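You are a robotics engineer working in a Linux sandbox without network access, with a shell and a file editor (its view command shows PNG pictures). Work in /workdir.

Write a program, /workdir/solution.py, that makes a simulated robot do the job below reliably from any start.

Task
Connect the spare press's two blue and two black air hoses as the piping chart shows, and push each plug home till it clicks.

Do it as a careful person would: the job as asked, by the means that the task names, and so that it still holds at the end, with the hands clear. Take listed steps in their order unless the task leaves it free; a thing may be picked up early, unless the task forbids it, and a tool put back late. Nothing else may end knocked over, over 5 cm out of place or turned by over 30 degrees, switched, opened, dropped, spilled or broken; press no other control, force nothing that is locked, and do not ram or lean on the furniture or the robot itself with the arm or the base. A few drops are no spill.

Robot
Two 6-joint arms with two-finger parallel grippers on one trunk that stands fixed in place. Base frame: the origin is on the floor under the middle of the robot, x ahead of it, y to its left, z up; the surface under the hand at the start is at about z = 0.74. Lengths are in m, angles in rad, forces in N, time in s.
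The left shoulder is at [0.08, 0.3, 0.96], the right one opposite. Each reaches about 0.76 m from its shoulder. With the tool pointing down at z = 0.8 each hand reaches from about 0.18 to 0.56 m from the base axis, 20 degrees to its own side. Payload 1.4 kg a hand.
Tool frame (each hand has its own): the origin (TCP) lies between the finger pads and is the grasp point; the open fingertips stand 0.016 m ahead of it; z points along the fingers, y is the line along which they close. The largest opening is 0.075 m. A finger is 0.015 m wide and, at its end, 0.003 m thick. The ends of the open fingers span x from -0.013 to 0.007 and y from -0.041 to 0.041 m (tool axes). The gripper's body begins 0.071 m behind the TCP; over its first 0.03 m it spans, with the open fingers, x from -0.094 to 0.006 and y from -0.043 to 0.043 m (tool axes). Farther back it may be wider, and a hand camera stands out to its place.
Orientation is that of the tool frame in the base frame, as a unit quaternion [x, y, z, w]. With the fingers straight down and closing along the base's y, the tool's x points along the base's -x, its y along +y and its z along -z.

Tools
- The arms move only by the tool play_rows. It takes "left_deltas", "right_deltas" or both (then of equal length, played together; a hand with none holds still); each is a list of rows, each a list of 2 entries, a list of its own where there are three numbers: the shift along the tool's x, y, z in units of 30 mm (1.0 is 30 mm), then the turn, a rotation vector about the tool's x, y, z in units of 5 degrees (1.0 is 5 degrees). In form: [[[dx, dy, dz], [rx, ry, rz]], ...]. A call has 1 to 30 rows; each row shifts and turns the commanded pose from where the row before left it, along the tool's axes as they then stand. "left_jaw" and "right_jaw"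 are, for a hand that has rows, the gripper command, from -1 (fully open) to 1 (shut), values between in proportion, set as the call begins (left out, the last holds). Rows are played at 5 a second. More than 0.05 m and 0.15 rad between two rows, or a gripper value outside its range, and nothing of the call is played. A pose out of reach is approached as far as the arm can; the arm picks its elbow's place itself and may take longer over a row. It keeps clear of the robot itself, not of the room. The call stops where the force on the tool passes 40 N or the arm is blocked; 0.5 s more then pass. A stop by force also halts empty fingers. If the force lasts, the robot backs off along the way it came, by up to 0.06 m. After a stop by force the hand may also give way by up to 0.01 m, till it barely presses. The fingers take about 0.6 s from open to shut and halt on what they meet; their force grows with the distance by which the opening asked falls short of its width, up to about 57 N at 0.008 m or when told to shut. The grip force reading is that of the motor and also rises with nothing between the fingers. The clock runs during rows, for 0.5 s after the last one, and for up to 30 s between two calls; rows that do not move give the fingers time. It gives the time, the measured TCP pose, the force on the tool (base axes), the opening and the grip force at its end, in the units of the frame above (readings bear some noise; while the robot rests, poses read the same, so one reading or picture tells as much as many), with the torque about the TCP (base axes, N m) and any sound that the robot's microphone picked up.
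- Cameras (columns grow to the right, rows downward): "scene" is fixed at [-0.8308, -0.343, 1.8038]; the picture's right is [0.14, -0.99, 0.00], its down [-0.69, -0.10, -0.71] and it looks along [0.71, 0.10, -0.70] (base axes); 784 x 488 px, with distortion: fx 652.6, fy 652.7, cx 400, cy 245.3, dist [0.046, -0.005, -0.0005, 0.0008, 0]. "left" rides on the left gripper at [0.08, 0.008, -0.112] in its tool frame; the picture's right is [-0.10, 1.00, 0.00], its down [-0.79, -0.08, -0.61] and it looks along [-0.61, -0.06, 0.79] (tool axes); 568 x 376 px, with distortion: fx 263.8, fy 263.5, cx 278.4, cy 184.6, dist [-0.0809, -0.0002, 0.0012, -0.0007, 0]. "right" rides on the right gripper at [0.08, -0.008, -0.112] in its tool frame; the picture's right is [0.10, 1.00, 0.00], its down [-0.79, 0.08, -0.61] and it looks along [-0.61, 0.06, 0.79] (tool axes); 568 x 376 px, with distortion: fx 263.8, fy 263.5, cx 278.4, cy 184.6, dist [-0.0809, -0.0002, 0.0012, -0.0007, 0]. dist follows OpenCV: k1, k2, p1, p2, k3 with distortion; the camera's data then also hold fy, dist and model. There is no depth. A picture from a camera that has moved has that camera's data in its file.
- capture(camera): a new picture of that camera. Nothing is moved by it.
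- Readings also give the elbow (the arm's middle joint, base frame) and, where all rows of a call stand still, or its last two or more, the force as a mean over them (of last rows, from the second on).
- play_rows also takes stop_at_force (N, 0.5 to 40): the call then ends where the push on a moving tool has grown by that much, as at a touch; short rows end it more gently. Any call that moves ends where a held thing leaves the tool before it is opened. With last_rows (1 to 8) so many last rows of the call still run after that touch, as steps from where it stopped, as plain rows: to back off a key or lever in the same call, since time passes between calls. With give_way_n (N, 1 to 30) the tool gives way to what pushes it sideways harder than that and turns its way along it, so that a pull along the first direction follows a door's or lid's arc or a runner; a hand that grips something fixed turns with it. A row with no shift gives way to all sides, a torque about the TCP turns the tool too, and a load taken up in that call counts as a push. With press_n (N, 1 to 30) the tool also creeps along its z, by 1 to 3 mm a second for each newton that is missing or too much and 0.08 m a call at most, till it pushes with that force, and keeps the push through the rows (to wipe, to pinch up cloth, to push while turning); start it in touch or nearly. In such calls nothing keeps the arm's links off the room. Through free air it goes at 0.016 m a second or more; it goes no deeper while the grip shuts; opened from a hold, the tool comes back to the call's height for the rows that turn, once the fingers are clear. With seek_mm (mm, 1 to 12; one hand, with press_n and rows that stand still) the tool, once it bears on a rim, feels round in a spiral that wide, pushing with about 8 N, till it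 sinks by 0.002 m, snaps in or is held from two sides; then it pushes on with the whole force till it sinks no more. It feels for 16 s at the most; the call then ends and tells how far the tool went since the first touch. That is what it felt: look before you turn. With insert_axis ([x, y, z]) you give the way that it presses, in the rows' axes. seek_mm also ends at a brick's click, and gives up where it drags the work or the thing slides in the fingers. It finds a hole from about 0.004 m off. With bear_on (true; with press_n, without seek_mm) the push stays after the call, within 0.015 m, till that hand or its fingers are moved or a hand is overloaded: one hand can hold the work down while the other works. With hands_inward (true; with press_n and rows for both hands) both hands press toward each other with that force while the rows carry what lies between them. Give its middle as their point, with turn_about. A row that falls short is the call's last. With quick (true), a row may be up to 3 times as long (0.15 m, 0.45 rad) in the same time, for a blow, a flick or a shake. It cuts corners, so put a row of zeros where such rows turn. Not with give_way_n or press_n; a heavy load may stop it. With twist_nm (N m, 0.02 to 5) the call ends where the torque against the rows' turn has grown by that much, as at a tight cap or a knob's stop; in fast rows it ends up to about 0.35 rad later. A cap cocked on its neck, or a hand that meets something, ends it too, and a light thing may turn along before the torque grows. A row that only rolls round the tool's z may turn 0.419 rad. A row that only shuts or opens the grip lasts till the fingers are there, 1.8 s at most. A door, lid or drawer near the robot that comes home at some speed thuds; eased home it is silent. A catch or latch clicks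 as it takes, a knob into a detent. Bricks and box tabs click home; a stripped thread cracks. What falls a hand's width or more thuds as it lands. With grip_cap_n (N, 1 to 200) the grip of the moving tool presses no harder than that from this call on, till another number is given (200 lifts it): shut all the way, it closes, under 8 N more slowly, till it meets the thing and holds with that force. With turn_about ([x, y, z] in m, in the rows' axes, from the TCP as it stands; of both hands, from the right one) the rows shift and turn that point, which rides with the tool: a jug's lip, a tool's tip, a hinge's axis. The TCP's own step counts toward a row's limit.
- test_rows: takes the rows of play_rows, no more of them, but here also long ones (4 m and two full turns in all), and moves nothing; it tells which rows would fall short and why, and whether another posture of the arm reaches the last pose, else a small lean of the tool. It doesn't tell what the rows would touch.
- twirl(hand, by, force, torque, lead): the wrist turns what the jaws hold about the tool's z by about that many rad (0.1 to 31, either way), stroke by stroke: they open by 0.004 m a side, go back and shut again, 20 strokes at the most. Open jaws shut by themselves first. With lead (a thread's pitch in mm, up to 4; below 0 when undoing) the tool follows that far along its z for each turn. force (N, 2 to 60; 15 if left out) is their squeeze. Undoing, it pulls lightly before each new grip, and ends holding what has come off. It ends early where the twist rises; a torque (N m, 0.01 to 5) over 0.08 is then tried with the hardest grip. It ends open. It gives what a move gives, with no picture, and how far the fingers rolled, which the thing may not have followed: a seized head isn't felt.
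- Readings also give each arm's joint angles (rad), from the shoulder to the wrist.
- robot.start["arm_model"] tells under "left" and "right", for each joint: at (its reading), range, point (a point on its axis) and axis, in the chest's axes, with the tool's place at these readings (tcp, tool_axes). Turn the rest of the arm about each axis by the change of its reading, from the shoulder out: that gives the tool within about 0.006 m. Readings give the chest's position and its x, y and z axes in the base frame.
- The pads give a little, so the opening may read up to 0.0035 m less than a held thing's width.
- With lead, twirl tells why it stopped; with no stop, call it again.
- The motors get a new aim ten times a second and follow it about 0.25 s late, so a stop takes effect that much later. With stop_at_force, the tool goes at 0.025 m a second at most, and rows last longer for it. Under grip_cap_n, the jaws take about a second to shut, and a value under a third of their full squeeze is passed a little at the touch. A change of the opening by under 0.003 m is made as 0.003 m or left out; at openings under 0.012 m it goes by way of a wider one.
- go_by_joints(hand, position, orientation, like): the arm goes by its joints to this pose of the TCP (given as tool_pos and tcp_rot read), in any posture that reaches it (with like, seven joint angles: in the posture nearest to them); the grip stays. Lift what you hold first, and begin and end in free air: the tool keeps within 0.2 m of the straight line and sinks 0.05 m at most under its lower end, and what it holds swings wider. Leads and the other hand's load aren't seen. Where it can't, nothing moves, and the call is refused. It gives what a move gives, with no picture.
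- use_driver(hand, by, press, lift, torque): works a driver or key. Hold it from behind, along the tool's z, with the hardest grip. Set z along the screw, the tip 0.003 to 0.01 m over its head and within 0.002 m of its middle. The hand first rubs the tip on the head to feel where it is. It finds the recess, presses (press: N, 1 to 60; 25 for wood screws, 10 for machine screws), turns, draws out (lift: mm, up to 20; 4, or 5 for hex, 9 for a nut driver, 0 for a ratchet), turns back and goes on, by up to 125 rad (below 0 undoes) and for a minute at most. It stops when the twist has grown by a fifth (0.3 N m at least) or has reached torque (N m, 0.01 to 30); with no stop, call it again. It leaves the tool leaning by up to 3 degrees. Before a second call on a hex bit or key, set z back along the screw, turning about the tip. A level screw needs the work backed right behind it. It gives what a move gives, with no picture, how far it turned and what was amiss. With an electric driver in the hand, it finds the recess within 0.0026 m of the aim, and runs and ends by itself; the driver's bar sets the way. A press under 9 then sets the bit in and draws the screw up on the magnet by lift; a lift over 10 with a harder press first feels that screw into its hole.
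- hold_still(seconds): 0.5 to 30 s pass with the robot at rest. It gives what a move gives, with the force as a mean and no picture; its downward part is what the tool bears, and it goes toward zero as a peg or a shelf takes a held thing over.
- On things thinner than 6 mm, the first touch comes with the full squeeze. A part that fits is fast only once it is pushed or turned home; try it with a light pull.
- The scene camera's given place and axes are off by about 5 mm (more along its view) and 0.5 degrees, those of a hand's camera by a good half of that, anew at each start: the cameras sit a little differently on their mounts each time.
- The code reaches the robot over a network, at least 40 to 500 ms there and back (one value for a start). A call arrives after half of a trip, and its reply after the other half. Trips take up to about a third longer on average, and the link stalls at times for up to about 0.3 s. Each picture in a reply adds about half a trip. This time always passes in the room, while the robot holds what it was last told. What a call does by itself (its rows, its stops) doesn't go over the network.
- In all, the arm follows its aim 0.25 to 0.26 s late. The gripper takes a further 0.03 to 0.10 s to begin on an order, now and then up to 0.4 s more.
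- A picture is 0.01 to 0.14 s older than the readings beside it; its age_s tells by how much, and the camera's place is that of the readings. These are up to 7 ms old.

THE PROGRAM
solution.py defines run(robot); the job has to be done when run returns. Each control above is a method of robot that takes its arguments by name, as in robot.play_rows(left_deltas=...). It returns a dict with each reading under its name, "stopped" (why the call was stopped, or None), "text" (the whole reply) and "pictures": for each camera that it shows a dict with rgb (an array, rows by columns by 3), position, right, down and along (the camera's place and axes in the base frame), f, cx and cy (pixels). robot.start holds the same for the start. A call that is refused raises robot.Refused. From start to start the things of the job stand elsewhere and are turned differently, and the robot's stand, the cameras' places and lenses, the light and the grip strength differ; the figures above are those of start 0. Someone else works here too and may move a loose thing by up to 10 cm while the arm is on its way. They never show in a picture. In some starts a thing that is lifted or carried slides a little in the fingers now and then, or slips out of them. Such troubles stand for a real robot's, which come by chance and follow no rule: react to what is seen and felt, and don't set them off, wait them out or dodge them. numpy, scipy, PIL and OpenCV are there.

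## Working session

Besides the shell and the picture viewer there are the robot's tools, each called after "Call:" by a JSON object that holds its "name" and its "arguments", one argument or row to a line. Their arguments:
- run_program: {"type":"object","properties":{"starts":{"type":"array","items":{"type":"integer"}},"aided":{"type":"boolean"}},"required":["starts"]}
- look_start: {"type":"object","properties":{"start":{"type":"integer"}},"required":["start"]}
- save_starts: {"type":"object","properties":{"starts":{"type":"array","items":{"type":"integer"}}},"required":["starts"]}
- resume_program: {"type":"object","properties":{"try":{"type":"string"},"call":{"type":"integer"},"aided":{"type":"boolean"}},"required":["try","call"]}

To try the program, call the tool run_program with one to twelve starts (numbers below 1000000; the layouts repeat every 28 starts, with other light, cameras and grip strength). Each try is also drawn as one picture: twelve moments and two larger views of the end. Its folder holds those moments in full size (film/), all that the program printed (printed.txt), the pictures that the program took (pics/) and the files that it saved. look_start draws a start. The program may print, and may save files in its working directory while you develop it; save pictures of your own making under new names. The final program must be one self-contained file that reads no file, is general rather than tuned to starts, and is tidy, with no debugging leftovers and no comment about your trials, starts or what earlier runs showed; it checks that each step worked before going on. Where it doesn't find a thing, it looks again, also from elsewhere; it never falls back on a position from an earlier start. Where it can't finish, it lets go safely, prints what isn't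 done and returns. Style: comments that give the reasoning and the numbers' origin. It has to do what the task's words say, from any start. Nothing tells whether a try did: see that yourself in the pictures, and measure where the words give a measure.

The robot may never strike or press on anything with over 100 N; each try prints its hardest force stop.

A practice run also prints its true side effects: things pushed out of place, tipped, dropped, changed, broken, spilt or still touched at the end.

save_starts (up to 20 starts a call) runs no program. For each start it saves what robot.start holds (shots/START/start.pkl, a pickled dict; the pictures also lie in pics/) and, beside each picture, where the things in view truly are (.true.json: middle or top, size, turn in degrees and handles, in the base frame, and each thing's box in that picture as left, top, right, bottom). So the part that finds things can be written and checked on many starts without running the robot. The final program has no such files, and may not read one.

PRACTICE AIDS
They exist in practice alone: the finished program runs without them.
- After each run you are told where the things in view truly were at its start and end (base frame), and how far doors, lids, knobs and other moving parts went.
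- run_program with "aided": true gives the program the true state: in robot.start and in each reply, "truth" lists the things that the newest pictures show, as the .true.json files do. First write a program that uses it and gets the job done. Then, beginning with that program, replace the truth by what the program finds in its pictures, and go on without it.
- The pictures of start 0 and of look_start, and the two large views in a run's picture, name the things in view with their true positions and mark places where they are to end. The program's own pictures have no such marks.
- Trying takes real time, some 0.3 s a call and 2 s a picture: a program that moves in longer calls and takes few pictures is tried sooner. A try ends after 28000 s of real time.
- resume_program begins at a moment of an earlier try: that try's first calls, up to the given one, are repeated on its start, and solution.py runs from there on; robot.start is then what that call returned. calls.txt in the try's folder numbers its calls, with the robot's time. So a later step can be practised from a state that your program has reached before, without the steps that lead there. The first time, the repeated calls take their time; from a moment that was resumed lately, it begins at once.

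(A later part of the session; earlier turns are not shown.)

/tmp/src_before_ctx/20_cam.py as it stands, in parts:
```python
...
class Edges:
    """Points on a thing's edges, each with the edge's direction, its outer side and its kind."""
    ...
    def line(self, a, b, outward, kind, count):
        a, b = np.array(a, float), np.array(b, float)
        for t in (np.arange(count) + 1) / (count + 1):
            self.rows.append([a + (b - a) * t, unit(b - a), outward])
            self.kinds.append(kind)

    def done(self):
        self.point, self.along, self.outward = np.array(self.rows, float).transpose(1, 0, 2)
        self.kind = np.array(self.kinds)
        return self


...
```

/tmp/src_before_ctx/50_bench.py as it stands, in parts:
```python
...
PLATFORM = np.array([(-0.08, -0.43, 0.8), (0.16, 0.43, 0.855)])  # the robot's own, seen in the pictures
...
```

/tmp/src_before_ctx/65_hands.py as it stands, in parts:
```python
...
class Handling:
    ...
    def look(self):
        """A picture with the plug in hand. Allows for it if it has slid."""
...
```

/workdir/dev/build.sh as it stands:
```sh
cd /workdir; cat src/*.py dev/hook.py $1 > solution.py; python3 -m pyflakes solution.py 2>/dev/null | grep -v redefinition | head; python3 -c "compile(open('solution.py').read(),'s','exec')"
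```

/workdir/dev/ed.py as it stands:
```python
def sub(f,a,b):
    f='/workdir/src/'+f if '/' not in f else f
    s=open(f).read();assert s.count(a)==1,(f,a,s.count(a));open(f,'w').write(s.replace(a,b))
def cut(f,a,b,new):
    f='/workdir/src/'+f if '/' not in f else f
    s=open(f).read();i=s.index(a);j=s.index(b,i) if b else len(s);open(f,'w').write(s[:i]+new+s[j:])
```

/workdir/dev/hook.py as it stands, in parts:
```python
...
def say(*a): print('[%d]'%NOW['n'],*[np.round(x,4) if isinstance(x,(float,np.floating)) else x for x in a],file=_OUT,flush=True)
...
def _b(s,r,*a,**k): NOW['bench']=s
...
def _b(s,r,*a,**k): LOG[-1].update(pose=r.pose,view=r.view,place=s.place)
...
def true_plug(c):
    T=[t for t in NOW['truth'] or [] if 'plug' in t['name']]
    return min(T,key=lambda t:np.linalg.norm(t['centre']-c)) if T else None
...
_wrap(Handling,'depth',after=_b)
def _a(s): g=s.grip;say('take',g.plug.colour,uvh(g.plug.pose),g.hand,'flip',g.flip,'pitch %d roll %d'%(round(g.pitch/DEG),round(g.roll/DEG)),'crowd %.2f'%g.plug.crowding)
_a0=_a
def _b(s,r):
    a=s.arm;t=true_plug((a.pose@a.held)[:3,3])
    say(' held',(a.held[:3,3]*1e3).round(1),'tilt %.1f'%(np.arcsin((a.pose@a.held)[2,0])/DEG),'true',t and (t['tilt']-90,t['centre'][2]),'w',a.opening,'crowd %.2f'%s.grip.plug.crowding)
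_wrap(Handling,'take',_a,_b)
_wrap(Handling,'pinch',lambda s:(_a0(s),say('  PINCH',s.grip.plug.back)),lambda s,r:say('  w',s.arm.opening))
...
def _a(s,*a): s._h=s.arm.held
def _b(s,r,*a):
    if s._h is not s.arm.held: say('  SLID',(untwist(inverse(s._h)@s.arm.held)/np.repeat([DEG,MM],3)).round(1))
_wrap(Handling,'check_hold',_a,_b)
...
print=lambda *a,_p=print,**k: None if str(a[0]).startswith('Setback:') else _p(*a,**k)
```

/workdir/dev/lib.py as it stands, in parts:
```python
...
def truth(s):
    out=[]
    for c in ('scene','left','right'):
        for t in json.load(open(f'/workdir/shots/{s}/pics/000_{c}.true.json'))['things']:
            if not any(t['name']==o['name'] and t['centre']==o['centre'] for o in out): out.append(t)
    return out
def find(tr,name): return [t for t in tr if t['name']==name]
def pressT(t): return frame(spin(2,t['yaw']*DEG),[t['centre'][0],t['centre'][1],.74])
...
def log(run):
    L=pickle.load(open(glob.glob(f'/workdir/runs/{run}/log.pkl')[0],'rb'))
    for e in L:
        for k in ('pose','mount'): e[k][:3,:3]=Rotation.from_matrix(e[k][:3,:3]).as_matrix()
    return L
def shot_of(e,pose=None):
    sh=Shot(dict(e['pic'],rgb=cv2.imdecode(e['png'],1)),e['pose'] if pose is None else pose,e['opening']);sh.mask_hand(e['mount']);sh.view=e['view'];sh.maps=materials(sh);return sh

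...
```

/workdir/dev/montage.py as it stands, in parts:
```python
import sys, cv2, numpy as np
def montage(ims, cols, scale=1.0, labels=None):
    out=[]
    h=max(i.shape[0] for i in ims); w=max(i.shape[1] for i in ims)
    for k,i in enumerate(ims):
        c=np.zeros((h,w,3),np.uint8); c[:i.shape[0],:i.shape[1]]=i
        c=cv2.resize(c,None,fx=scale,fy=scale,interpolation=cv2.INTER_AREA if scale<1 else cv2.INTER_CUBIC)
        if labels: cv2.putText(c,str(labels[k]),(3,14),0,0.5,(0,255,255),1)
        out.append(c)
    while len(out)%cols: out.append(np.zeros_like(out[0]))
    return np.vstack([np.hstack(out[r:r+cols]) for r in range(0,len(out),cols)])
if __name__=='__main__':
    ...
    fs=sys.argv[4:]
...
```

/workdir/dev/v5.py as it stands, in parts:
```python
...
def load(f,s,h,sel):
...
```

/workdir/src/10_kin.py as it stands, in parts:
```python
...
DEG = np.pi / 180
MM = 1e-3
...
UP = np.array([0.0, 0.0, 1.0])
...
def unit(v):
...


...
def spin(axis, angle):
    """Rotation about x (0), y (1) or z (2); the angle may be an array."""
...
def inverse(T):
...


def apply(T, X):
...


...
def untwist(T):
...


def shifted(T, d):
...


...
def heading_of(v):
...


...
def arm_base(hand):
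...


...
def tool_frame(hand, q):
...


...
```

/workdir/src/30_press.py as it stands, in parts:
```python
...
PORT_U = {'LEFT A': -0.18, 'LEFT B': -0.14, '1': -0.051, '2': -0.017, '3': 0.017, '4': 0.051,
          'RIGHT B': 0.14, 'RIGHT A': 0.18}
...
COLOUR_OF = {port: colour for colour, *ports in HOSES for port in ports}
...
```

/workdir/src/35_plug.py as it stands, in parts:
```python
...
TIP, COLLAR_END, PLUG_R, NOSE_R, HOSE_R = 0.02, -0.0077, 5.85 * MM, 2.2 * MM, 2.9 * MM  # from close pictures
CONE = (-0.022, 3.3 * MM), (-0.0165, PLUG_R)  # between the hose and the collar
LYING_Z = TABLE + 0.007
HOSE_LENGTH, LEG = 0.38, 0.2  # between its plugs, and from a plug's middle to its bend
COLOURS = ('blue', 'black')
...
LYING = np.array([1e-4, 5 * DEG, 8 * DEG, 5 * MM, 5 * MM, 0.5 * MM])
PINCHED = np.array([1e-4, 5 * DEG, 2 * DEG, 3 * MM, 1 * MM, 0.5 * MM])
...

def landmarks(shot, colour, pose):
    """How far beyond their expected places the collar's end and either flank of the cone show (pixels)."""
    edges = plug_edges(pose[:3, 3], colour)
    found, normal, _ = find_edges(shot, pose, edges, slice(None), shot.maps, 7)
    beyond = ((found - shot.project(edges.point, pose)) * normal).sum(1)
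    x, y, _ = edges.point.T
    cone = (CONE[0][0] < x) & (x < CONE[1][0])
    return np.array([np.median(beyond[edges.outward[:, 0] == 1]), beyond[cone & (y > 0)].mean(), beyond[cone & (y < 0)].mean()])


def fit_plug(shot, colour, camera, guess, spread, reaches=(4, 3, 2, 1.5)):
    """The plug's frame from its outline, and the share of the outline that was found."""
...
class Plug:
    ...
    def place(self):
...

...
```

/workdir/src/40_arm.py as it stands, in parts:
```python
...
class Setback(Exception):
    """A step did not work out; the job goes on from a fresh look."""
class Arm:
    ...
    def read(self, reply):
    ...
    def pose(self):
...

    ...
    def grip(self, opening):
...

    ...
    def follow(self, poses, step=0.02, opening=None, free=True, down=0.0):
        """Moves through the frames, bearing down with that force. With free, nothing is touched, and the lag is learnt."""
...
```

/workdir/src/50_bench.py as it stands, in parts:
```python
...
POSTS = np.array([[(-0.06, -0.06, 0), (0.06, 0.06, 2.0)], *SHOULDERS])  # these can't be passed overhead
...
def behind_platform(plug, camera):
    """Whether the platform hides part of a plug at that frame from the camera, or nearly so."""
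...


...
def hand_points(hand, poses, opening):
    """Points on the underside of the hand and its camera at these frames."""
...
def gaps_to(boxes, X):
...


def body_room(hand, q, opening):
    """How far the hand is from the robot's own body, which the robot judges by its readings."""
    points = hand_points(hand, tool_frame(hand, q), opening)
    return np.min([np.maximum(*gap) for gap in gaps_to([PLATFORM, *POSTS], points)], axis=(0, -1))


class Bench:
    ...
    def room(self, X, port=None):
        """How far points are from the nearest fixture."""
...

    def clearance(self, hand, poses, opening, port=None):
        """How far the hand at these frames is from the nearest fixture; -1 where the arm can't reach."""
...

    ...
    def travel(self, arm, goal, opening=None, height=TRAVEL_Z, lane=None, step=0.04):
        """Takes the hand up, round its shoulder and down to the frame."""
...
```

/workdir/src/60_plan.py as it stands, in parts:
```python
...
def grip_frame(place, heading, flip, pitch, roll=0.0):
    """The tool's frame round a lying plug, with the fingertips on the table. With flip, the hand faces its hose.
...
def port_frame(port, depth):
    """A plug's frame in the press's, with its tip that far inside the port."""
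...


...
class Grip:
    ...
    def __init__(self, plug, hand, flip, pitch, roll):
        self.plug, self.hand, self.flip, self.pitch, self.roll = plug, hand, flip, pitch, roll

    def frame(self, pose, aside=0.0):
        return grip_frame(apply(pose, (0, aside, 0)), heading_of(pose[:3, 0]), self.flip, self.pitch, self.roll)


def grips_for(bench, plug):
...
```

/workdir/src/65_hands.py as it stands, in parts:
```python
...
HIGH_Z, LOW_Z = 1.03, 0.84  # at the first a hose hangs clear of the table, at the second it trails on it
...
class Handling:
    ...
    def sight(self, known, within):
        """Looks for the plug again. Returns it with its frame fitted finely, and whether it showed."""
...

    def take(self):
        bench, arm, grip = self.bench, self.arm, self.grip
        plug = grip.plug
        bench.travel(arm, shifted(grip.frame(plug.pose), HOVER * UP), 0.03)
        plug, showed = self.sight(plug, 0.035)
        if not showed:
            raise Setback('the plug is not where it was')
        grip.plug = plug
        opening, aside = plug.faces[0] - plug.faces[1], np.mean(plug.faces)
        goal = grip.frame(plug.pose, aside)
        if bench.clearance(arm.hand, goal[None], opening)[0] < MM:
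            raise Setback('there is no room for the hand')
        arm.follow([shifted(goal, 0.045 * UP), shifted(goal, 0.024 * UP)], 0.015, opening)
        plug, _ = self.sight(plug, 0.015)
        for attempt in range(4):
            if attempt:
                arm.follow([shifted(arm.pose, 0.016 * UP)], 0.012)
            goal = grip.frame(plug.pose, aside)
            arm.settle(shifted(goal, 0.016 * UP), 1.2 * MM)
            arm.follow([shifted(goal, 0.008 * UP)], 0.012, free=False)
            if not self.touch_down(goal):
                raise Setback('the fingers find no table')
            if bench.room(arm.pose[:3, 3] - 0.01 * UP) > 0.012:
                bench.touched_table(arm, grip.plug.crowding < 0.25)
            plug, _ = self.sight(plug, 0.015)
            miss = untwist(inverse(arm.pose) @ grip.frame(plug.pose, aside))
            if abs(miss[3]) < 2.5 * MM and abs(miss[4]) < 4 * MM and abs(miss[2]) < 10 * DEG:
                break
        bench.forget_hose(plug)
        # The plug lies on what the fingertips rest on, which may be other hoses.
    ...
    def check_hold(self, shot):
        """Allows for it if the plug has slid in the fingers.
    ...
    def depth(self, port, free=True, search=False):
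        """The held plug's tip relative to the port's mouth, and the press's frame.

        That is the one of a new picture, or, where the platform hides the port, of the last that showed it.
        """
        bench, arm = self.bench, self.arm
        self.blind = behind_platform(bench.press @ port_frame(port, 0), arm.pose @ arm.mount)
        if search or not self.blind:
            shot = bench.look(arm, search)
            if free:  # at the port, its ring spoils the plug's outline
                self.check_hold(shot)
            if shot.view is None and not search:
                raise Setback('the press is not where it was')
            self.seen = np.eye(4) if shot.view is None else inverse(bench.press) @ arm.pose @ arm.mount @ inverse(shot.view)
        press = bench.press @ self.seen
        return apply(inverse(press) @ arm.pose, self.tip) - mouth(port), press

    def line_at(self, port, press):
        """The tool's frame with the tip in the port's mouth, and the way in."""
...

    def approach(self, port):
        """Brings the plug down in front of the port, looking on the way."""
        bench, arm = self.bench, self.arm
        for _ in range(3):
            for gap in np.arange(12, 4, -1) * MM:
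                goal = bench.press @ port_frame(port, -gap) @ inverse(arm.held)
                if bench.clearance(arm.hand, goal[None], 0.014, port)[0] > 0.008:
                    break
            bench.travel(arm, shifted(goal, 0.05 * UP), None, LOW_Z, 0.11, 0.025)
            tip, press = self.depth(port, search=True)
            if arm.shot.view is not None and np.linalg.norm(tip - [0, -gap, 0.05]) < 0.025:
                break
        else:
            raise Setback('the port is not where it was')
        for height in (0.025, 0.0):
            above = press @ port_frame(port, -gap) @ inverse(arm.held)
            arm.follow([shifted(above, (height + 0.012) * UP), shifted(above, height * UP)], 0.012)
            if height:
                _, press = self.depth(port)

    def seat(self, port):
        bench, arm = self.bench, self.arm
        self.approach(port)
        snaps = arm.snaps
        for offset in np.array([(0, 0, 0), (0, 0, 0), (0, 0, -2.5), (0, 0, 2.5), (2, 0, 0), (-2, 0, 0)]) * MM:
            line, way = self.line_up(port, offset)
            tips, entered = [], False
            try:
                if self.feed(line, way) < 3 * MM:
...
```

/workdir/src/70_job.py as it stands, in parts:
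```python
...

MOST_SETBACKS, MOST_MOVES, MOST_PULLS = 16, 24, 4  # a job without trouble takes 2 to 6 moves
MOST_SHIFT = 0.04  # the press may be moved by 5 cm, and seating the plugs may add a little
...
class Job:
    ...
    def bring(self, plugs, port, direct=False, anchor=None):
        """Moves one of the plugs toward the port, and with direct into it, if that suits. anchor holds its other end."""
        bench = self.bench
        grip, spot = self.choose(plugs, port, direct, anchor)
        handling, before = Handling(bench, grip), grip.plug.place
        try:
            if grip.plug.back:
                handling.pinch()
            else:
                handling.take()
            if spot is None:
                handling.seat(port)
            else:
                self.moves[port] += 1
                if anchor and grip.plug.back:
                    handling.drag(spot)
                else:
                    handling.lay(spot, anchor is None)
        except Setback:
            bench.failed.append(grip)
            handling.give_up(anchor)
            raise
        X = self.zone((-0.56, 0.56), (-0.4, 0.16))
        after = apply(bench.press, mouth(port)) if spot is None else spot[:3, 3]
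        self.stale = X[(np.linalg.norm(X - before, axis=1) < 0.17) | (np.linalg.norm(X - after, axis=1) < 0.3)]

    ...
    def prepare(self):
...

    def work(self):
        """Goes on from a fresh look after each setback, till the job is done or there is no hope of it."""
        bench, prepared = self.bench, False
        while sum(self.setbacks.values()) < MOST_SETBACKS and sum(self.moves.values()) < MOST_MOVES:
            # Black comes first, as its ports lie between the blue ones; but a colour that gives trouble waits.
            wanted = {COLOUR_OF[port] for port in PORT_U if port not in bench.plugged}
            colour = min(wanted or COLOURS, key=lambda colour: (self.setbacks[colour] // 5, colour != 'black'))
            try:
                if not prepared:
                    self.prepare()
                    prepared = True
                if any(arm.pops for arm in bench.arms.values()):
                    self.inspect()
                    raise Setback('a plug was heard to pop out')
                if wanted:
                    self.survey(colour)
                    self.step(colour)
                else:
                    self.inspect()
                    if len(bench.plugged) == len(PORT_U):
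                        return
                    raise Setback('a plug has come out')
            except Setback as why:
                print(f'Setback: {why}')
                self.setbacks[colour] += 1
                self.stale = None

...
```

View /tmp/a.png

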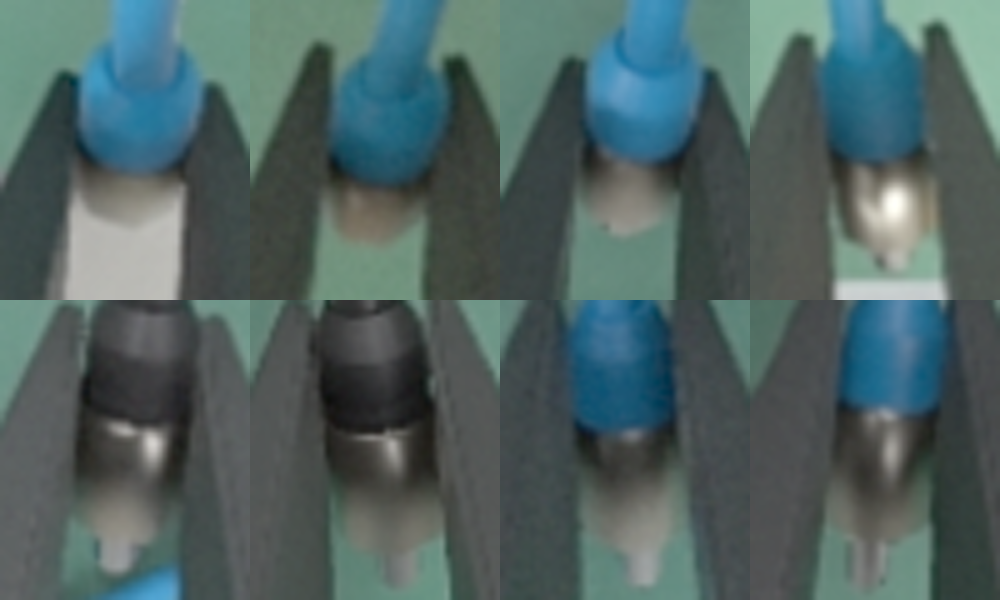

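```bash
cd /workdir; cat > dev/tilt_t.py <<'E'
import sys,os
exec(open('dev/lib.py').read())
D=pickle.load(open('dev/tilt.pkl','rb'))
D=[d for i,d in enumerate(D) if abs(d['tilts'][1])>5 or i%3==0]
for d in D:
    d['sh']=shot_of(d['up']);e=d['up'];t=np.arcsin((e['tool']@e['held'])[2,0])
    d['guess']=e['held']@frame(spin(1,t),np.zeros(3))
old=plug_edges
def make(XS,RS):
  def plug_edges(eye, colour):
    edges, top = Edges(), unit(eye * [0, 1, 1])
    side, x = np.cross(top, (1, 0, 0)), np.array([1.0, 0, 0])
    ahead = unit(np.cross(side, eye - TIP * x))
    ahead *= np.sign(ahead[0])
    nose = ahead @ ((TIP - NOSE_R - XS) * x - RS * top) + NOSE_R
    for s in (side, -side):
        for back, front, radius, kind, count in ((-0.028, -0.024, HOSE_R, colour, 2), (CONE[1][0], COLLAR_END, PLUG_R, colour, 5),
                                                 (-0.005, 0.01, PLUG_R, 'metal', 5), (TIP - 0.004, TIP, NOSE_R, 'metal', 3*(nose>NOSE_R))):
            edges.line(back * x + radius * s, front * x + radius * s, s, f'{kind} edge', count)
        (back, thin), (front, thick) = CONE
        turn = np.clip((thick - thin) / (front - back) * (eye[0] - front) / (eye @ top), -0.8, 0.8)
        out = turn * top + np.sqrt(1 - turn ** 2) * s
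        edges.line(back * x + thin * out, front * x + thick * out, s, f'{colour} edge', 4)
    for angle in np.linspace(-0.8, 0.8, 7):
        out = np.cos(angle) * top + np.sin(angle) * side
        point, along = COLLAR_END * x + PLUG_R * out, np.cross(out, x) * MM
        edges.line(point - along, point + along, x, f'{colour} edge', 1)
    for angle in (-0.95,-0.7,0.7,0.95)+((-0.4,-0.13,0.13,0.4) if nose<=0 else ()):
        out = np.cos(angle) * top + np.sin(angle) * side
        point, along = XS * x + RS * out, np.cross(out, x) * MM
        edges.line(point - along, point + along, x, 'metal edge', 1)
    if nose>0:
      for angle in (-0.5, -0.17, 0.17, 0.5):  # the tip is round
        out = np.cos(angle) * ahead + np.sin(angle) * side
        point, along = (TIP - NOSE_R) * x + NOSE_R * out, np.cross(out, eye) * MM
        edges.line(point - along, point + along, out, 'metal edge', 1)
    return edges.done()
  return plug_edges
def test(name,starts,bias=0):
    E=[]
    for d in D:
        e=d['up'];fits=[fit_plug(d['sh'],d['colour'],e['mount'],d['guess']@frame(spin(1,-s*DEG),np.zeros(3)),PINCHED) for s in starts]
        T,f=max([(T,f-bias*(i>0)) for i,(T,f) in enumerate(fits)],key=lambda x:x[1])
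        E.append((d['tilts'][1],np.arcsin((e['tool']@T)[2,0])/DEG-d['tilts'][1],f))
    E=np.array(E);big_=E[:,0]<-12;mid=(E[:,0]<-5)&~big_;rest=~big_&~mid
    print(name,starts,'big',E[big_,1].round().astype(int),'mid %.1f %.1f'%(E[mid,1].mean(),E[mid,1].std()),'rest %.1f %.1f max %.0f'%(E[rest,1].mean(),E[rest,1].std(),np.abs(E[rest,1]).max()),'found %.2f'%E[:,2].mean(),flush=True)
test('old',(0,));test('old',(0,-15))
for XS,RS in ((.010,.0058),(.011,.0058),(.012,.0058),(.012,.005),(.013,.005),(.011,.005)):
    plug_edges=make(XS,RS);test((XS,RS),(0,));test((XS,RS),(0,-15))
E
time python3 dev/tilt_t.py
```

```text
old (0,) big [ 3  7  6  1  5 18 16 15 12] mid 0.4 2.6 rest -0.8 1.2 max 5 found 0.84
old (0, -15) big [ 2  6  6  1  5  0  2 -1  0] mid 0.1 2.6 rest -1.0 1.5 max 10 found 0.85
(0.01, 0.0058) (0,) big [ 4  6  6  1  5 16  3  0  1] mid 0.5 2.7 rest -0.8 1.2 max 5 found 0.87
(0.01, 0.0058) (0, -15) big [4 6 1 1 4 1 2 0 0] mid 0.4 2.7 rest -1.0 1.8 max 15 found 0.88
(0.011, 0.0058) (0,) big [ 4  6  6  0  5 18 16 15 10] mid 0.3 2.7 rest -1.0 1.3 max 6 found 0.84
(0.011, 0.0058) (0, -15) big [ 4  6  0 -1  4  0  1 -1 -1] mid 0.3 2.7 rest -1.1 1.3 max 6 found 0.86
(0.012, 0.0058) (0,) big [ 3  6  5 -1  5 18 16 15 12] mid -0.0 2.8 rest -1.1 1.4 max 8 found 0.79
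(0.012, 0.0058) (0, -15) big [ 3  5 -1 -2  2 -1  0 15 -1] mid -0.4 2.9 rest -1.4 1.6 max 8 found 0.82
(0.012, 0.005) (0,) big [ 4  6  6  1  4 18 16 15  7] mid 0.5 2.7 rest -1.0 1.3 max 5 found 0.86
(0.012, 0.005) (0, -15) big [ 4  6  1  1  4  1  2 -1  0] mid 0.3 2.8 rest -1.1 1.3 max 5 found 0.88
(0.013, 0.005) (0,) big [ 4  6  5  0  4 18 16 15 12] mid 0.2 2.8 rest -1.2 1.4 max 6 found 0.81
(0.013, 0.005) (0, -15) big [ 4  6  0  0  4  0  1 -1 -1] mid 0.0 2.8 rest -1.5 1.7 max 9 found 0.83
(0.011, 0.005) (0,) big [ 3  6  6  1  4 16  3  0  1] mid 0.5 2.7 rest -0.7 1.2 max 5 found 0.88
(0.011, 0.005) (0, -15) big [3 6 1 1 4 1 3 0 1] mid 0.2 2.6 rest -1.0 1.9 max 16 found 0.89
real	0m26.533s
user	0m25.330s
sys	0m1.184s
```

```bash
cd /workdir; cat > dev/tilt_t2.py <<'E'
src=open('dev/tilt_t.py').read().split("test('old',(0,))")[0]
exec(src)
for d in D:
    e=d['down'];d['sd']=shot_of(e);T=e['tool']@d['up']['held'];d['gd']=frame(spin(2,heading_of(T[:3,0])),(*T[:2,3],LYING_Z))
def test2(name,starts,bias=0):
    E=[]
    for d in D:
        sh=d['sd'];fits=[fit_plug(sh,d['colour'],sh.pose,shifted(d['gd'],-s*1.3e-4*UP)@frame(spin(1,-s*DEG),np.zeros(3)),LYING) for s in starts]
        T,f=max([(T,f-bias*(i>0)) for i,(T,f) in enumerate(fits)],key=lambda x:x[1])
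        E.append((d['tilts'][0],np.arcsin(T[2,0])/DEG-d['tilts'][0],f))
    E=np.array(E);big_=E[:,0]<-12;mid=(E[:,0]<-5)&~big_;rest=~big_&~mid
    print('DOWN',name,starts,'big',E[big_,1].round().astype(int),'mid %.1f %.1f'%(E[mid,1].mean(),E[mid,1].std()),'rest %.1f %.1f'%(E[rest,1].mean(),E[rest,1].std()),np.sort(np.abs(E[rest,1]))[-5:].round(),'found %.2f'%E[:,2].mean(),flush=True)
for b in (.02,.05): test('old',(0,-15),b);test2('old',(0,-15),b)
plug_edges=make(.012,.005)
for b in (0.001,.02,.05): test('new',(0,-15),b);test2('new',(0,-15),b)
test2('new',(0,))
E
time python3 dev/tilt_t2.py
```

```text
old (0, -15) big [ 2  7  6  1  5  0  2 -1  0] mid 0.2 2.6 rest -1.0 1.5 max 10 found 0.85
DOWN old (0, -15) big [-4  2  1  1 -2  0  2  0 13] mid 0.6 4.8 rest -1.3 2.5 [ 9. 11. 11. 11. 12.] found 0.74
old (0, -15) big [ 2  7  6  1  5  0  2 -1 12] mid 0.2 2.6 rest -0.9 1.5 max 10 found 0.85
DOWN old (0, -15) big [-4  2  1  1 -2  0  2  0 13] mid 1.5 4.8 rest -1.0 2.2 [ 6.  6.  9. 11. 11.] found 0.74
new (0, -15) big [ 4  6  1  1  4  1  2 -1  0] mid 0.3 2.8 rest -1.1 1.3 max 5 found 0.88
DOWN new (0, -15) big [-5 19  1  2  0  0  1  0  2] mid 0.3 1.2 rest -1.2 2.1 [ 6.  8. 10. 10. 11.] found 0.77
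new (0, -15) big [ 4  6  1  1  4  1  2 -1  0] mid 0.3 2.8 rest -1.1 1.3 max 5 found 0.88
DOWN new (0, -15) big [-5 19  1  2  0  0  1  0  2] mid 0.3 1.2 rest -1.2 2.1 [ 6.  8. 10. 10. 11.] found 0.77
new (0, -15) big [ 4  6  1  1  4  1  2 -1  0] mid 0.5 2.7 rest -1.0 1.3 max 5 found 0.87
DOWN new (0, -15) big [-5 19  1  2  0  1  1  1  2] mid 0.3 1.2 rest -1.0 2.1 [ 6.  8. 10. 10. 11.] found 0.76
DOWN new (0,) big [ 2 19  6  2  0  1  3  1  2] mid 1.2 2.3 rest -0.4 1.3 [3. 3. 4. 4. 8.] found 0.75
real	0m28.597s
user	0m26.425s
sys	0m2.287s
```

```bash
cd /workdir; cat > dev/body2.py <<'E'
import sys,pickle,glob,re,os
exec(open('dev/lib.py').read())
rows=[]
for run in sorted(os.listdir('runs')):
    if run[:3] not in ('047','048','049') or not os.path.exists(f'runs/{run}/moves.pkl'): continue
    M=pickle.load(open(f'runs/{run}/moves.pkl','rb'))
    txt=open(f'runs/{run}/log.txt',errors='ignore').read()
    ns={int(m.group(1)):float(m.group(2)) for m in re.finditer(r'\[(\d+)\]    > .*meet the robot.s body; short by ([\d.]+)',txt)}
    for m in M:
        if m['by']=='push': continue
        P=hand_points(m['hand'],tool_frame(m['hand'],m['aims'][-1]),0.014)[103:122]
        r=np.linalg.norm(P[:,:2]-arm_base(m['hand'])[:2],axis=1);i=r.argmin()
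        if r[i]<.082: rows.append((round(P[i,2],2),r[i],ns.get(m['n'],0)))
rows=np.array(rows)
for z in sorted(set(rows[:,0])):
    R=rows[rows[:,0]==z];ok=R[R[:,2]==0];no=R[R[:,2]>0]
    print(z,'ok',np.sort(ok[:,1]*1e3).round()[:6].astype(int),'short',[(round(a*1e3),round(b*1e3)) for _,a,b in no][:9])
E
python3 dev/body2.py; grep -n "^RING\|^PORT_Z\|^def mouth\|^PLATFORM\|^PLATE_U\|^PRESS_BOXES" -A2 src/*.py | cut -c1-200
```

```text
0.85 ok [] short [(46, 4), (46, 10)]
0.86 ok [] short [(47, 7), (47, 4), (48, 8), (48, 5)]
0.87 ok [65 69 69 72 78 79] short [(51, 6), (51, 10), (50, 5), (50, 10)]
0.88 ok [49 60 61 61 61 61] short [(63, 7), (63, 3), (49, 7), (49, 6), (47, 4), (47, 9)]
0.89 ok [50 52 54 56 56 57] short [(61, 7), (61, 8)]
0.9 ok [59 60 60 63 65 66] short [(66, 3), (59, 5), (57, 3), (57, 4)]
0.91 ok [57 58 60 61 64 64] short []
0.92 ok [58 58 58 62 65 67] short []
0.93 ok [64 66 69 69 72 73] short [(58, 5), (58, 5)]
0.94 ok [64 66 67 69 71 73] short [(67, 5), (67, 5), (61, 7), (61, 6), (61, 4), (61, 5), (57, 13), (57, 4)]
0.95 ok [67 68 69 70 70 70] short [(66, 3), (66, 4), (63, 3), (63, 4), (62, 7), (62, 8), (56, 16), (56, 15)]
0.96 ok [72 75 75 75 77] short [(63, 6), (63, 8)]
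0.97 ok [78] short []
0.98 ok [73 74] short []
0.99 ok [78] short []
1.03 ok [59] short []
1.14 ok [59] short []
1.15 ok [75] short []
src/10_kin.py:12:PLATFORM = np.array([(-0.08, -0.43, 0.8), (0.16, 0.43, 0.855)])  # the robot's own, seen in the pictures
src/10_kin.py-13-
src/10_kin.py-14-
--
src/30_press.py:13:PLATE_U, PLATE_V, PLATE_TOP, BLOCK_TOP, BEVEL = 0.2108, 0.0653, 0.01, 0.0653, (-0.0467, 0.063)
src/30_press.py-14-PORT_LABEL, NAME_LABEL = (0.0113, -0.043, -0.023), (0.1273, 0.1925, 0.0002, 0.0208)
src/30_press.py:15:PRESS_BOXES = np.array([[(-PLATE_U, -PLATE_V, 0), (PLATE_U, PLATE_V, PLATE_TOP)],
src/30_press.py-16-                        [(-0.0705, -0.047, 0), (0.0705, -0.007, BLOCK_TOP)],  # valve
src/30_press.py-17-                        [(-0.022, -0.022, 0), (0.022, -0.009, 0.094)],  # its knob
--
src/30_press.py:25:def mouth(port):
src/30_press.py-26-    return np.array([PORT_U[port], MOUTH_V, PORT_Z])
src/30_press.py-27-
```

```bash
cd /workdir; cat dev/ed.py; sed -n 1,26p src/30_press.py; cat > /tmp/e.py <<'E'
exec(open('dev/ed.py').read())
# plug outline
sub('src/35_plug.py',"""CONE = (-0.022, 3.3 * MM), (-0.0165, PLUG_R)  # between the hose and the collar
""","""CONE = (-0.022, 3.3 * MM), (-0.0165, PLUG_R)  # between the hose and the collar: place and radius of its ends
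RIM = 0.012, 5 * MM  # the barrel's end, behind the nose
""")
cut('src/35_plug.py',"def plug_edges(eye, colour):","def landmarks(",'''def plug_edges(eye, colour):
    """The outline of a plug as seen from the eye, and the line between its collar and its metal."""
    edges, top = Edges(), unit(eye * [0, 1, 1])
    side, x = np.cross(top, (1, 0, 0)), np.array([1.0, 0, 0])
    ahead = unit(np.cross(side, eye - TIP * x))
    ahead *= np.sign(ahead[0])
    nose = ahead @ ((TIP - NOSE_R - RIM[0]) * x - RIM[1] * top) + NOSE_R  # so much of it shows beyond the barrel

    def arc(centre, radius, middle, angles, outward, kind):
        for angle in angles:
            out = np.cos(angle) * middle + np.sin(angle) * side
            point, along = centre * x + radius * out, np.cross(out, np.cross(middle, side)) * MM
            edges.line(point - along, point + along, out if outward is None else outward, f'{kind} edge', 1)

    for s in (side, -side):
        for back, front, radius, kind, count in ((-0.028, -0.024, HOSE_R, colour, 2), (CONE[1][0], COLLAR_END, PLUG_R, colour, 5),
                                                 (-0.005, 0.01, PLUG_R, 'metal', 5), (TIP - 0.004, TIP, NOSE_R, 'metal', 3 * (nose > NOSE_R))):
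            edges.line(back * x + radius * s, front * x + radius * s, s, f'{kind} edge', count)
        (back, thin), (front, thick) = CONE
        turn = np.clip((thick - thin) / (front - back) * (eye[0] - front) / (eye @ top), -0.8, 0.8)
        out = turn * top + np.sqrt(1 - turn ** 2) * s
        edges.line(back * x + thin * out, front * x + thick * out, s, f'{colour} edge', 4)
    arc(COLLAR_END, PLUG_R, top, np.linspace(-0.8, 0.8, 7), x, colour)
    arc(*RIM, top, (-0.95, -0.7, 0.7, 0.95), x, 'metal')
    if nose > 0:
        arc(TIP - NOSE_R, NOSE_R, ahead, (-0.5, -0.17, 0.17, 0.5), None, 'metal')
    else:
        arc(*RIM, top, (-0.4, -0.13, 0.13, 0.4), x, 'metal')
    return edges.done()


''')
sub('src/35_plug.py',"np.median(beyond[edges.outward[:, 0] == 1])","np.median(beyond[np.isclose(x, COLLAR_END)])")
# shoulder
sub('src/50_bench.py',"""    return np.min([np.maximum(*gap) for gap in gaps_to([PLATFORM, *POSTS], points)], axis=(0, -1))
""","""    motor = np.linalg.norm(points - arm_base(hand), axis=-1) - 0.069  # the shoulder's
    return np.min([motor, *(np.maximum(*gap) for gap in gaps_to([PLATFORM, *POSTS], points))], axis=(0, -1))
""")
E
python3 /tmp/e.py
```

```text
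def sub(f,a,b):
    f='/workdir/src/'+f if '/' not in f else f
    s=open(f).read();assert s.count(a)==1,(f,a,s.count(a));open(f,'w').write(s.replace(a,b))
def cut(f,a,b,new):
    f='/workdir/src/'+f if '/' not in f else f
    s=open(f).read();i=s.index(a);j=s.index(b,i) if b else len(s);open(f,'w').write(s[:i]+new+s[j:])


# ---------------------------------------------------------------- the press
# Its frame: u runs from LEFT to RIGHT, v backwards, z up from the table. The sizes were measured
# in hand pictures, with the plate's 0.42 m as the scale.

PORT_U = {'LEFT A': -0.18, 'LEFT B': -0.14, '1': -0.051, '2': -0.017, '3': 0.017, '4': 0.051,
          'RIGHT B': 0.14, 'RIGHT A': 0.18}
# The piping chart: each hose's colour, its port on a cylinder and its port on the valve.
HOSES = (('black', 'LEFT B', '3'), ('black', 'RIGHT B', '4'), ('blue', 'LEFT A', '1'), ('blue', 'RIGHT A', '2'))
COLOUR_OF = {port: colour for colour, *ports in HOSES for port in ports}
MOUTH_V, PORT_Z, BORE, RING = -0.0597, 0.0451, 2.26 * MM, 6.95 * MM
PLATE_U, PLATE_V, PLATE_TOP, BLOCK_TOP, BEVEL = 0.2108, 0.0653, 0.01, 0.0653, (-0.0467, 0.063)
PORT_LABEL, NAME_LABEL = (0.0113, -0.043, -0.023), (0.1273, 0.1925, 0.0002, 0.0208)
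PRESS_BOXES = np.array([[(-PLATE_U, -PLATE_V, 0), (PLATE_U, PLATE_V, PLATE_TOP)],
                        [(-0.0705, -0.047, 0), (0.0705, -0.007, BLOCK_TOP)],  # valve
                        [(-0.022, -0.022, 0), (0.022, -0.009, 0.094)],  # its knob
                        [(-0.104, 0.005, 0), (0.104, 0.05, 0.06)],  # rams and work
                        [(-0.195, -0.047, 0), (-0.123, 0.048, BLOCK_TOP)],  # cylinders
                        [(0.123, -0.047, 0), (0.195, 0.048, BLOCK_TOP)],
                        [(-0.125, -0.008, 0), (-0.104, 0.05, 0.086)],  # uprights
                        [(0.104, -0.008, 0), (0.125, 0.05, 0.086)]])


def mouth(port):
    return np.array([PORT_U[port], MOUTH_V, PORT_Z])
```

```bash
cd /workdir; cat > /tmp/e.py <<'E'
exec(open('dev/ed.py').read())
sub('60_plan.py',"""        self.plug, self.hand, self.flip, self.pitch, self.roll = plug, hand, flip, pitch, roll

    def frame(self, pose, aside=0.0):
        return grip_frame(apply(pose, (0, aside, 0)), heading_of(pose[:3, 0]), self.flip, self.pitch, self.roll)
""","""        self.plug, self.hand, self.flip, self.pitch, self.roll = plug, hand, flip, pitch, roll
        self.tilt = 0.0  # added to the pitch for a plug that doesn't lie level

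    def frame(self, pose, aside=0.0):
        return grip_frame(apply(pose, (0, aside, 0)), heading_of(pose[:3, 0]), self.flip, self.pitch + self.tilt, self.roll)
""")
sub('65_hands.py',"    def take(self):\n","    def take(self, to_seat=False):\n")
sub('65_hands.py',"""            plug, _ = self.sight(plug, 0.015)
            miss = untwist(inverse(arm.pose) @ grip.frame(plug.pose, aside))
            if abs(miss[3]) < 2.5 * MM and abs(miss[4]) < 4 * MM and abs(miss[2]) < 10 * DEG:
                break
""","""            plug, _ = self.sight(plug, 0.015)
            if to_seat:  # an arched hose lifts the plug's tail, and the hand has no room to make up for that at the port
                for grip.tilt in np.clip(np.arcsin(plug.pose[2, 0]), -12 * DEG - grip.pitch, 0) * np.array([1, 0.5, 0]):
                    if bench.clearance(arm.hand, grip.frame(plug.pose, aside)[None], opening)[0] > 2 * MM:
                        break
            miss = untwist(inverse(arm.pose) @ grip.frame(plug.pose, aside))
            if abs(miss[3]) < 2.5 * MM and abs(miss[4]) < 4 * MM and abs(miss[2]) < 10 * DEG and abs(miss[1]) < 6 * DEG:
                break
""")
sub('70_job.py',"""            else:
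                handling.take()
            if spot is None:""","""            else:
                handling.take(spot is None)
            if spot is None:""")
sub('65_hands.py',"""        self.blind = behind_platform(bench.press @ port_frame(port, 0), arm.pose @ arm.mount)
        if search or not self.blind:
            shot = bench.look(arm, search)
            if free:  # at the port, its ring spoils the plug's outline
                self.check_hold(shot)
            if shot.view is None and not search:
                raise Setback('the press is not where it was')
            self.seen = np.eye(4) if shot.view is None else inverse(bench.press) @ arm.pose @ arm.mount @ inverse(shot.view)
""","""        self.blind = behind_platform(bench.press @ port_frame(port, 0), arm.pose @ arm.mount)
        if search or not self.blind:
            shot = bench.look(arm, search)
            if free:  # at the port, its ring spoils the plug's outline
                self.check_hold(shot)
            if shot.view is not None:
                self.seen = inverse(bench.press) @ arm.pose @ arm.mount @ inverse(shot.view)
            elif search or behind_platform(bench.press @ port_frame('4' if PORT_U[port] > 0 else '1', 0), shot.pose):
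                self.blind = True
            else:
                raise Setback('the press is not where it was')
""")
sub('65_hands.py',"That is the one of a new picture, or, where the platform hides the port, of the last that showed it.","That is the one of a new picture, or, where the platform hides too much, of the last that showed it.")
cut('65_hands.py',"    def approach(self, port):","    def seat(self, port):",'''    def before_port(self, port, press, height):
        """The tool's frame with the tip that high above the port and 12 mm before it, or as far as there is room."""
        gaps = np.arange(12 * MM, 4.5 * MM - height / 2, -MM)
        poses = shifted(press @ port_frame(port, -gaps) @ inverse(self.arm.held), height * UP)
        return poses[self.bench.clearance(self.arm.hand, poses, 0.014, port).clip(max=0.009).argmax()]

    def approach(self, port):
        """Brings the plug down in front of the port, looking on the way."""
        bench, arm = self.bench, self.arm
        for _ in range(3):
            bench.travel(arm, self.before_port(port, bench.press, 0.05), None, LOW_Z, 0.11, 0.025)
            _, press = self.depth(port, search=True)
            if arm.shot.view is not None and np.linalg.norm((self.before_port(port, press, 0.05) - arm.pose)[:3, 3]) < 0.025:
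                break
        else:
            raise Setback('the port is not where it was')
        for height in (0.025, 0.0):
            arm.follow([self.before_port(port, press, z) for z in (height + 0.012, height)], 0.012)
            if height:
                _, press = self.depth(port)

''')
sub('70_job.py',"""            # Black comes first, as its ports lie between the blue ones; but a colour that gives trouble waits.
            wanted = {COLOUR_OF[port] for port in PORT_U if port not in bench.plugged}
            colour = min(wanted or COLOURS, key=lambda colour: (self.setbacks[colour] // 5, colour != 'black'))
            try:
                if not prepared:
                    self.prepare()
                    prepared = True
""","""            wanted, colour = {COLOUR_OF[port] for port in PORT_U if port not in bench.plugged}, COLOURS[0]
            try:
                if not prepared:
                    self.prepare()
                    prepared = True
                colour = min(wanted or COLOURS, key=self.rank)
""")
sub('70_job.py',"""    def work(self):
""",'''    def rank(self, colour):
        """Which colour comes first. One that gives trouble waits.

        Black does, as its ports lie between the blue ones. But the blue hose on the right spans so far that it hangs
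        free: laid over the black ones, it would stay caught on the platform's corner, if that is near.
        """
        near = self.bench.room(apply(self.bench.press, (0.09, -0.17, 0.07))) < 0.03 and self.bench.place[1] < -0.2
        return self.setbacks[colour] // 5, colour != ('blue' if near else 'black')

    def work(self):
''')
sub('70_job.py',"MOST_SETBACKS, MOST_MOVES, MOST_PULLS = 16, 24, 4","MOST_SETBACKS, MOST_MOVES, MOST_PULLS = 24, 24, 4")
sub('/workdir/dev/hook.py',"def _a(s): g=s.grip;say('take'","def _a(s,*a): g=s.grip;say('take'")
sub('/workdir/dev/hook.py',"""def _b(s,r):
    a=s.arm;t=true_plug((a.pose@a.held)[:3,3])""","""def _b(s,r,*a):
    a=s.arm;t=true_plug((a.pose@a.held)[:3,3])""")
sub('/workdir/dev/hook.py',"'crowd %.2f'%s.grip.plug.crowding)\n_wrap(Handling,'take'","'crowd %.2f'%s.grip.plug.crowding,'gt %.0f'%(s.grip.tilt/DEG))\n_wrap(Handling,'take'")
E
python3 /tmp/e.py; python3 dev/tilt_t.py 2>&1 | head -2; python3 - <<'E'
exec(open('/workdir/dev/lib.py').read())
for s in range(28):
    try: t=find(truth(s),'spare press')[0]
    except Exception as e: print(s,'-');continue
    P=pressT(t);C=apply(inverse(P),[(0.16,-.43,.8),(0.16,.43,.8)]);c=C[np.abs(C[:,0]).argmin()]
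    X=apply(P,(0.09,-0.17,0.07));g=[np.maximum(*g) for g in gaps_to([PLATFORM],X)][0]
    print(s,P[:2,3].round(2),'yaw %d'%(t['yaw']+90),'corner',(c[:2]*1e3).round(),'room %d'%(g*1e3),end=' | ' if s%2==0 else '\n')
E
```

```text
old (0,) big [ 4  6  6  1  4 18 16 15  7] mid 0.5 2.7 rest -1.0 1.3 max 5 found 0.86
old (0, -15) big [ 4  6  1  1  4  1  2 -1  0] mid 0.3 2.8 rest -1.1 1.3 max 5 found 0.88
0 [ 0.33 -0.39] yaw -33 corner [ 129. -118.] room -22 | 1 [0.28 0.46] yaw 53 corner [-79. -92.] room 87
2 [ 0.52 -0.  ] yaw 3 corner [ 410. -379.] room 191 | 3 [ 0.31 -0.4 ] yaw -40 corner [117. -95.] room -40
4 [0.51 0.04] yaw -8 corner [-335. -396.] room 165 | 5 [ 0.32 -0.38] yaw -38 corner [ 139. -101.] room -24
6 [0.5  0.03] yaw -6 corner [-359. -375.] room 156 | 7 [0.49 0.01] yaw 13 corner [ 358. -421.] room 184
8 [0.53 0.02] yaw -4 corner [-379. -397.] room 194 | 9 [0.24 0.46] yaw 37 corner [-24. -81.] room -2
10 [ 0.5  -0.01] yaw 3 corner [ 401. -361.] room 174 | 11 [0.24 0.47] yaw 36 corner [-20. -91.] room 0
12 [ 0.32 -0.42] yaw -44 corner [ 123. -106.] room -22 | 13 [0.25 0.45] yaw 41 corner [-44. -77.] room 17
14 [ 0.28 -0.44] yaw -39 corner [ 67. -94.] room -30 | 15 [0.54 0.  ] yaw -1 corner [-420. -384.] room 205
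16 [ 0.28 -0.43] yaw -50 corner [ 91. -77.] room -45 | 17 [0.27 0.47] yaw 37 corner [ -34. -111.] room 27
18 [ 0.28 -0.44] yaw -47 corner [ 82. -87.] room -45 | 19 [0.52 0.02] yaw 5 corner [ 421. -397.] room 197
20 [ 0.27 -0.43] yaw -33 corner [ 60. -94.] room -16 | 21 [0.24 0.47] yaw 34 corner [-14. -90.] room -8
22 [ 0.29 -0.43] yaw -40 corner [  83. -100.] room -39 | 23 [0.52 0.02] yaw 2 corner [-427. -345.] room 193
24 [0.51 0.03] yaw 11 corner [ 386. -427.] room 196 | 25 [ 0.28 -0.42] yaw -41 corner [ 87. -85.] room -45
26 [0.26 0.48] yaw 50 corner [ -48. -104.] room 63 | 27 [ 0.32 -0.42] yaw -53 corner [134. -88.] room -14
```

```bash
cd /workdir; cat > /tmp/e.py <<'E'
exec(open('dev/ed.py').read())
sub('70_job.py',"""        near = self.bench.room(apply(self.bench.press, (0.09, -0.17, 0.07))) < 0.03 and self.bench.place[1] < -0.2
        return self.setbacks[colour] // 5, colour != ('blue' if near else 'black')
""","""        u, v, _ = apply(inverse(self.bench.press), (PLATFORM[1, 0], PLATFORM[0, 1], 0))
        return self.setbacks[colour] // 5, colour != ('blue' if 0 < u < 0.25 and v > -0.25 else 'black')
""")
E
python3 /tmp/e.py; sh dev/build.sh; python3 -c "
import ast;ast.parse(open('solution.py').read())"
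```

```text
(no output)
```

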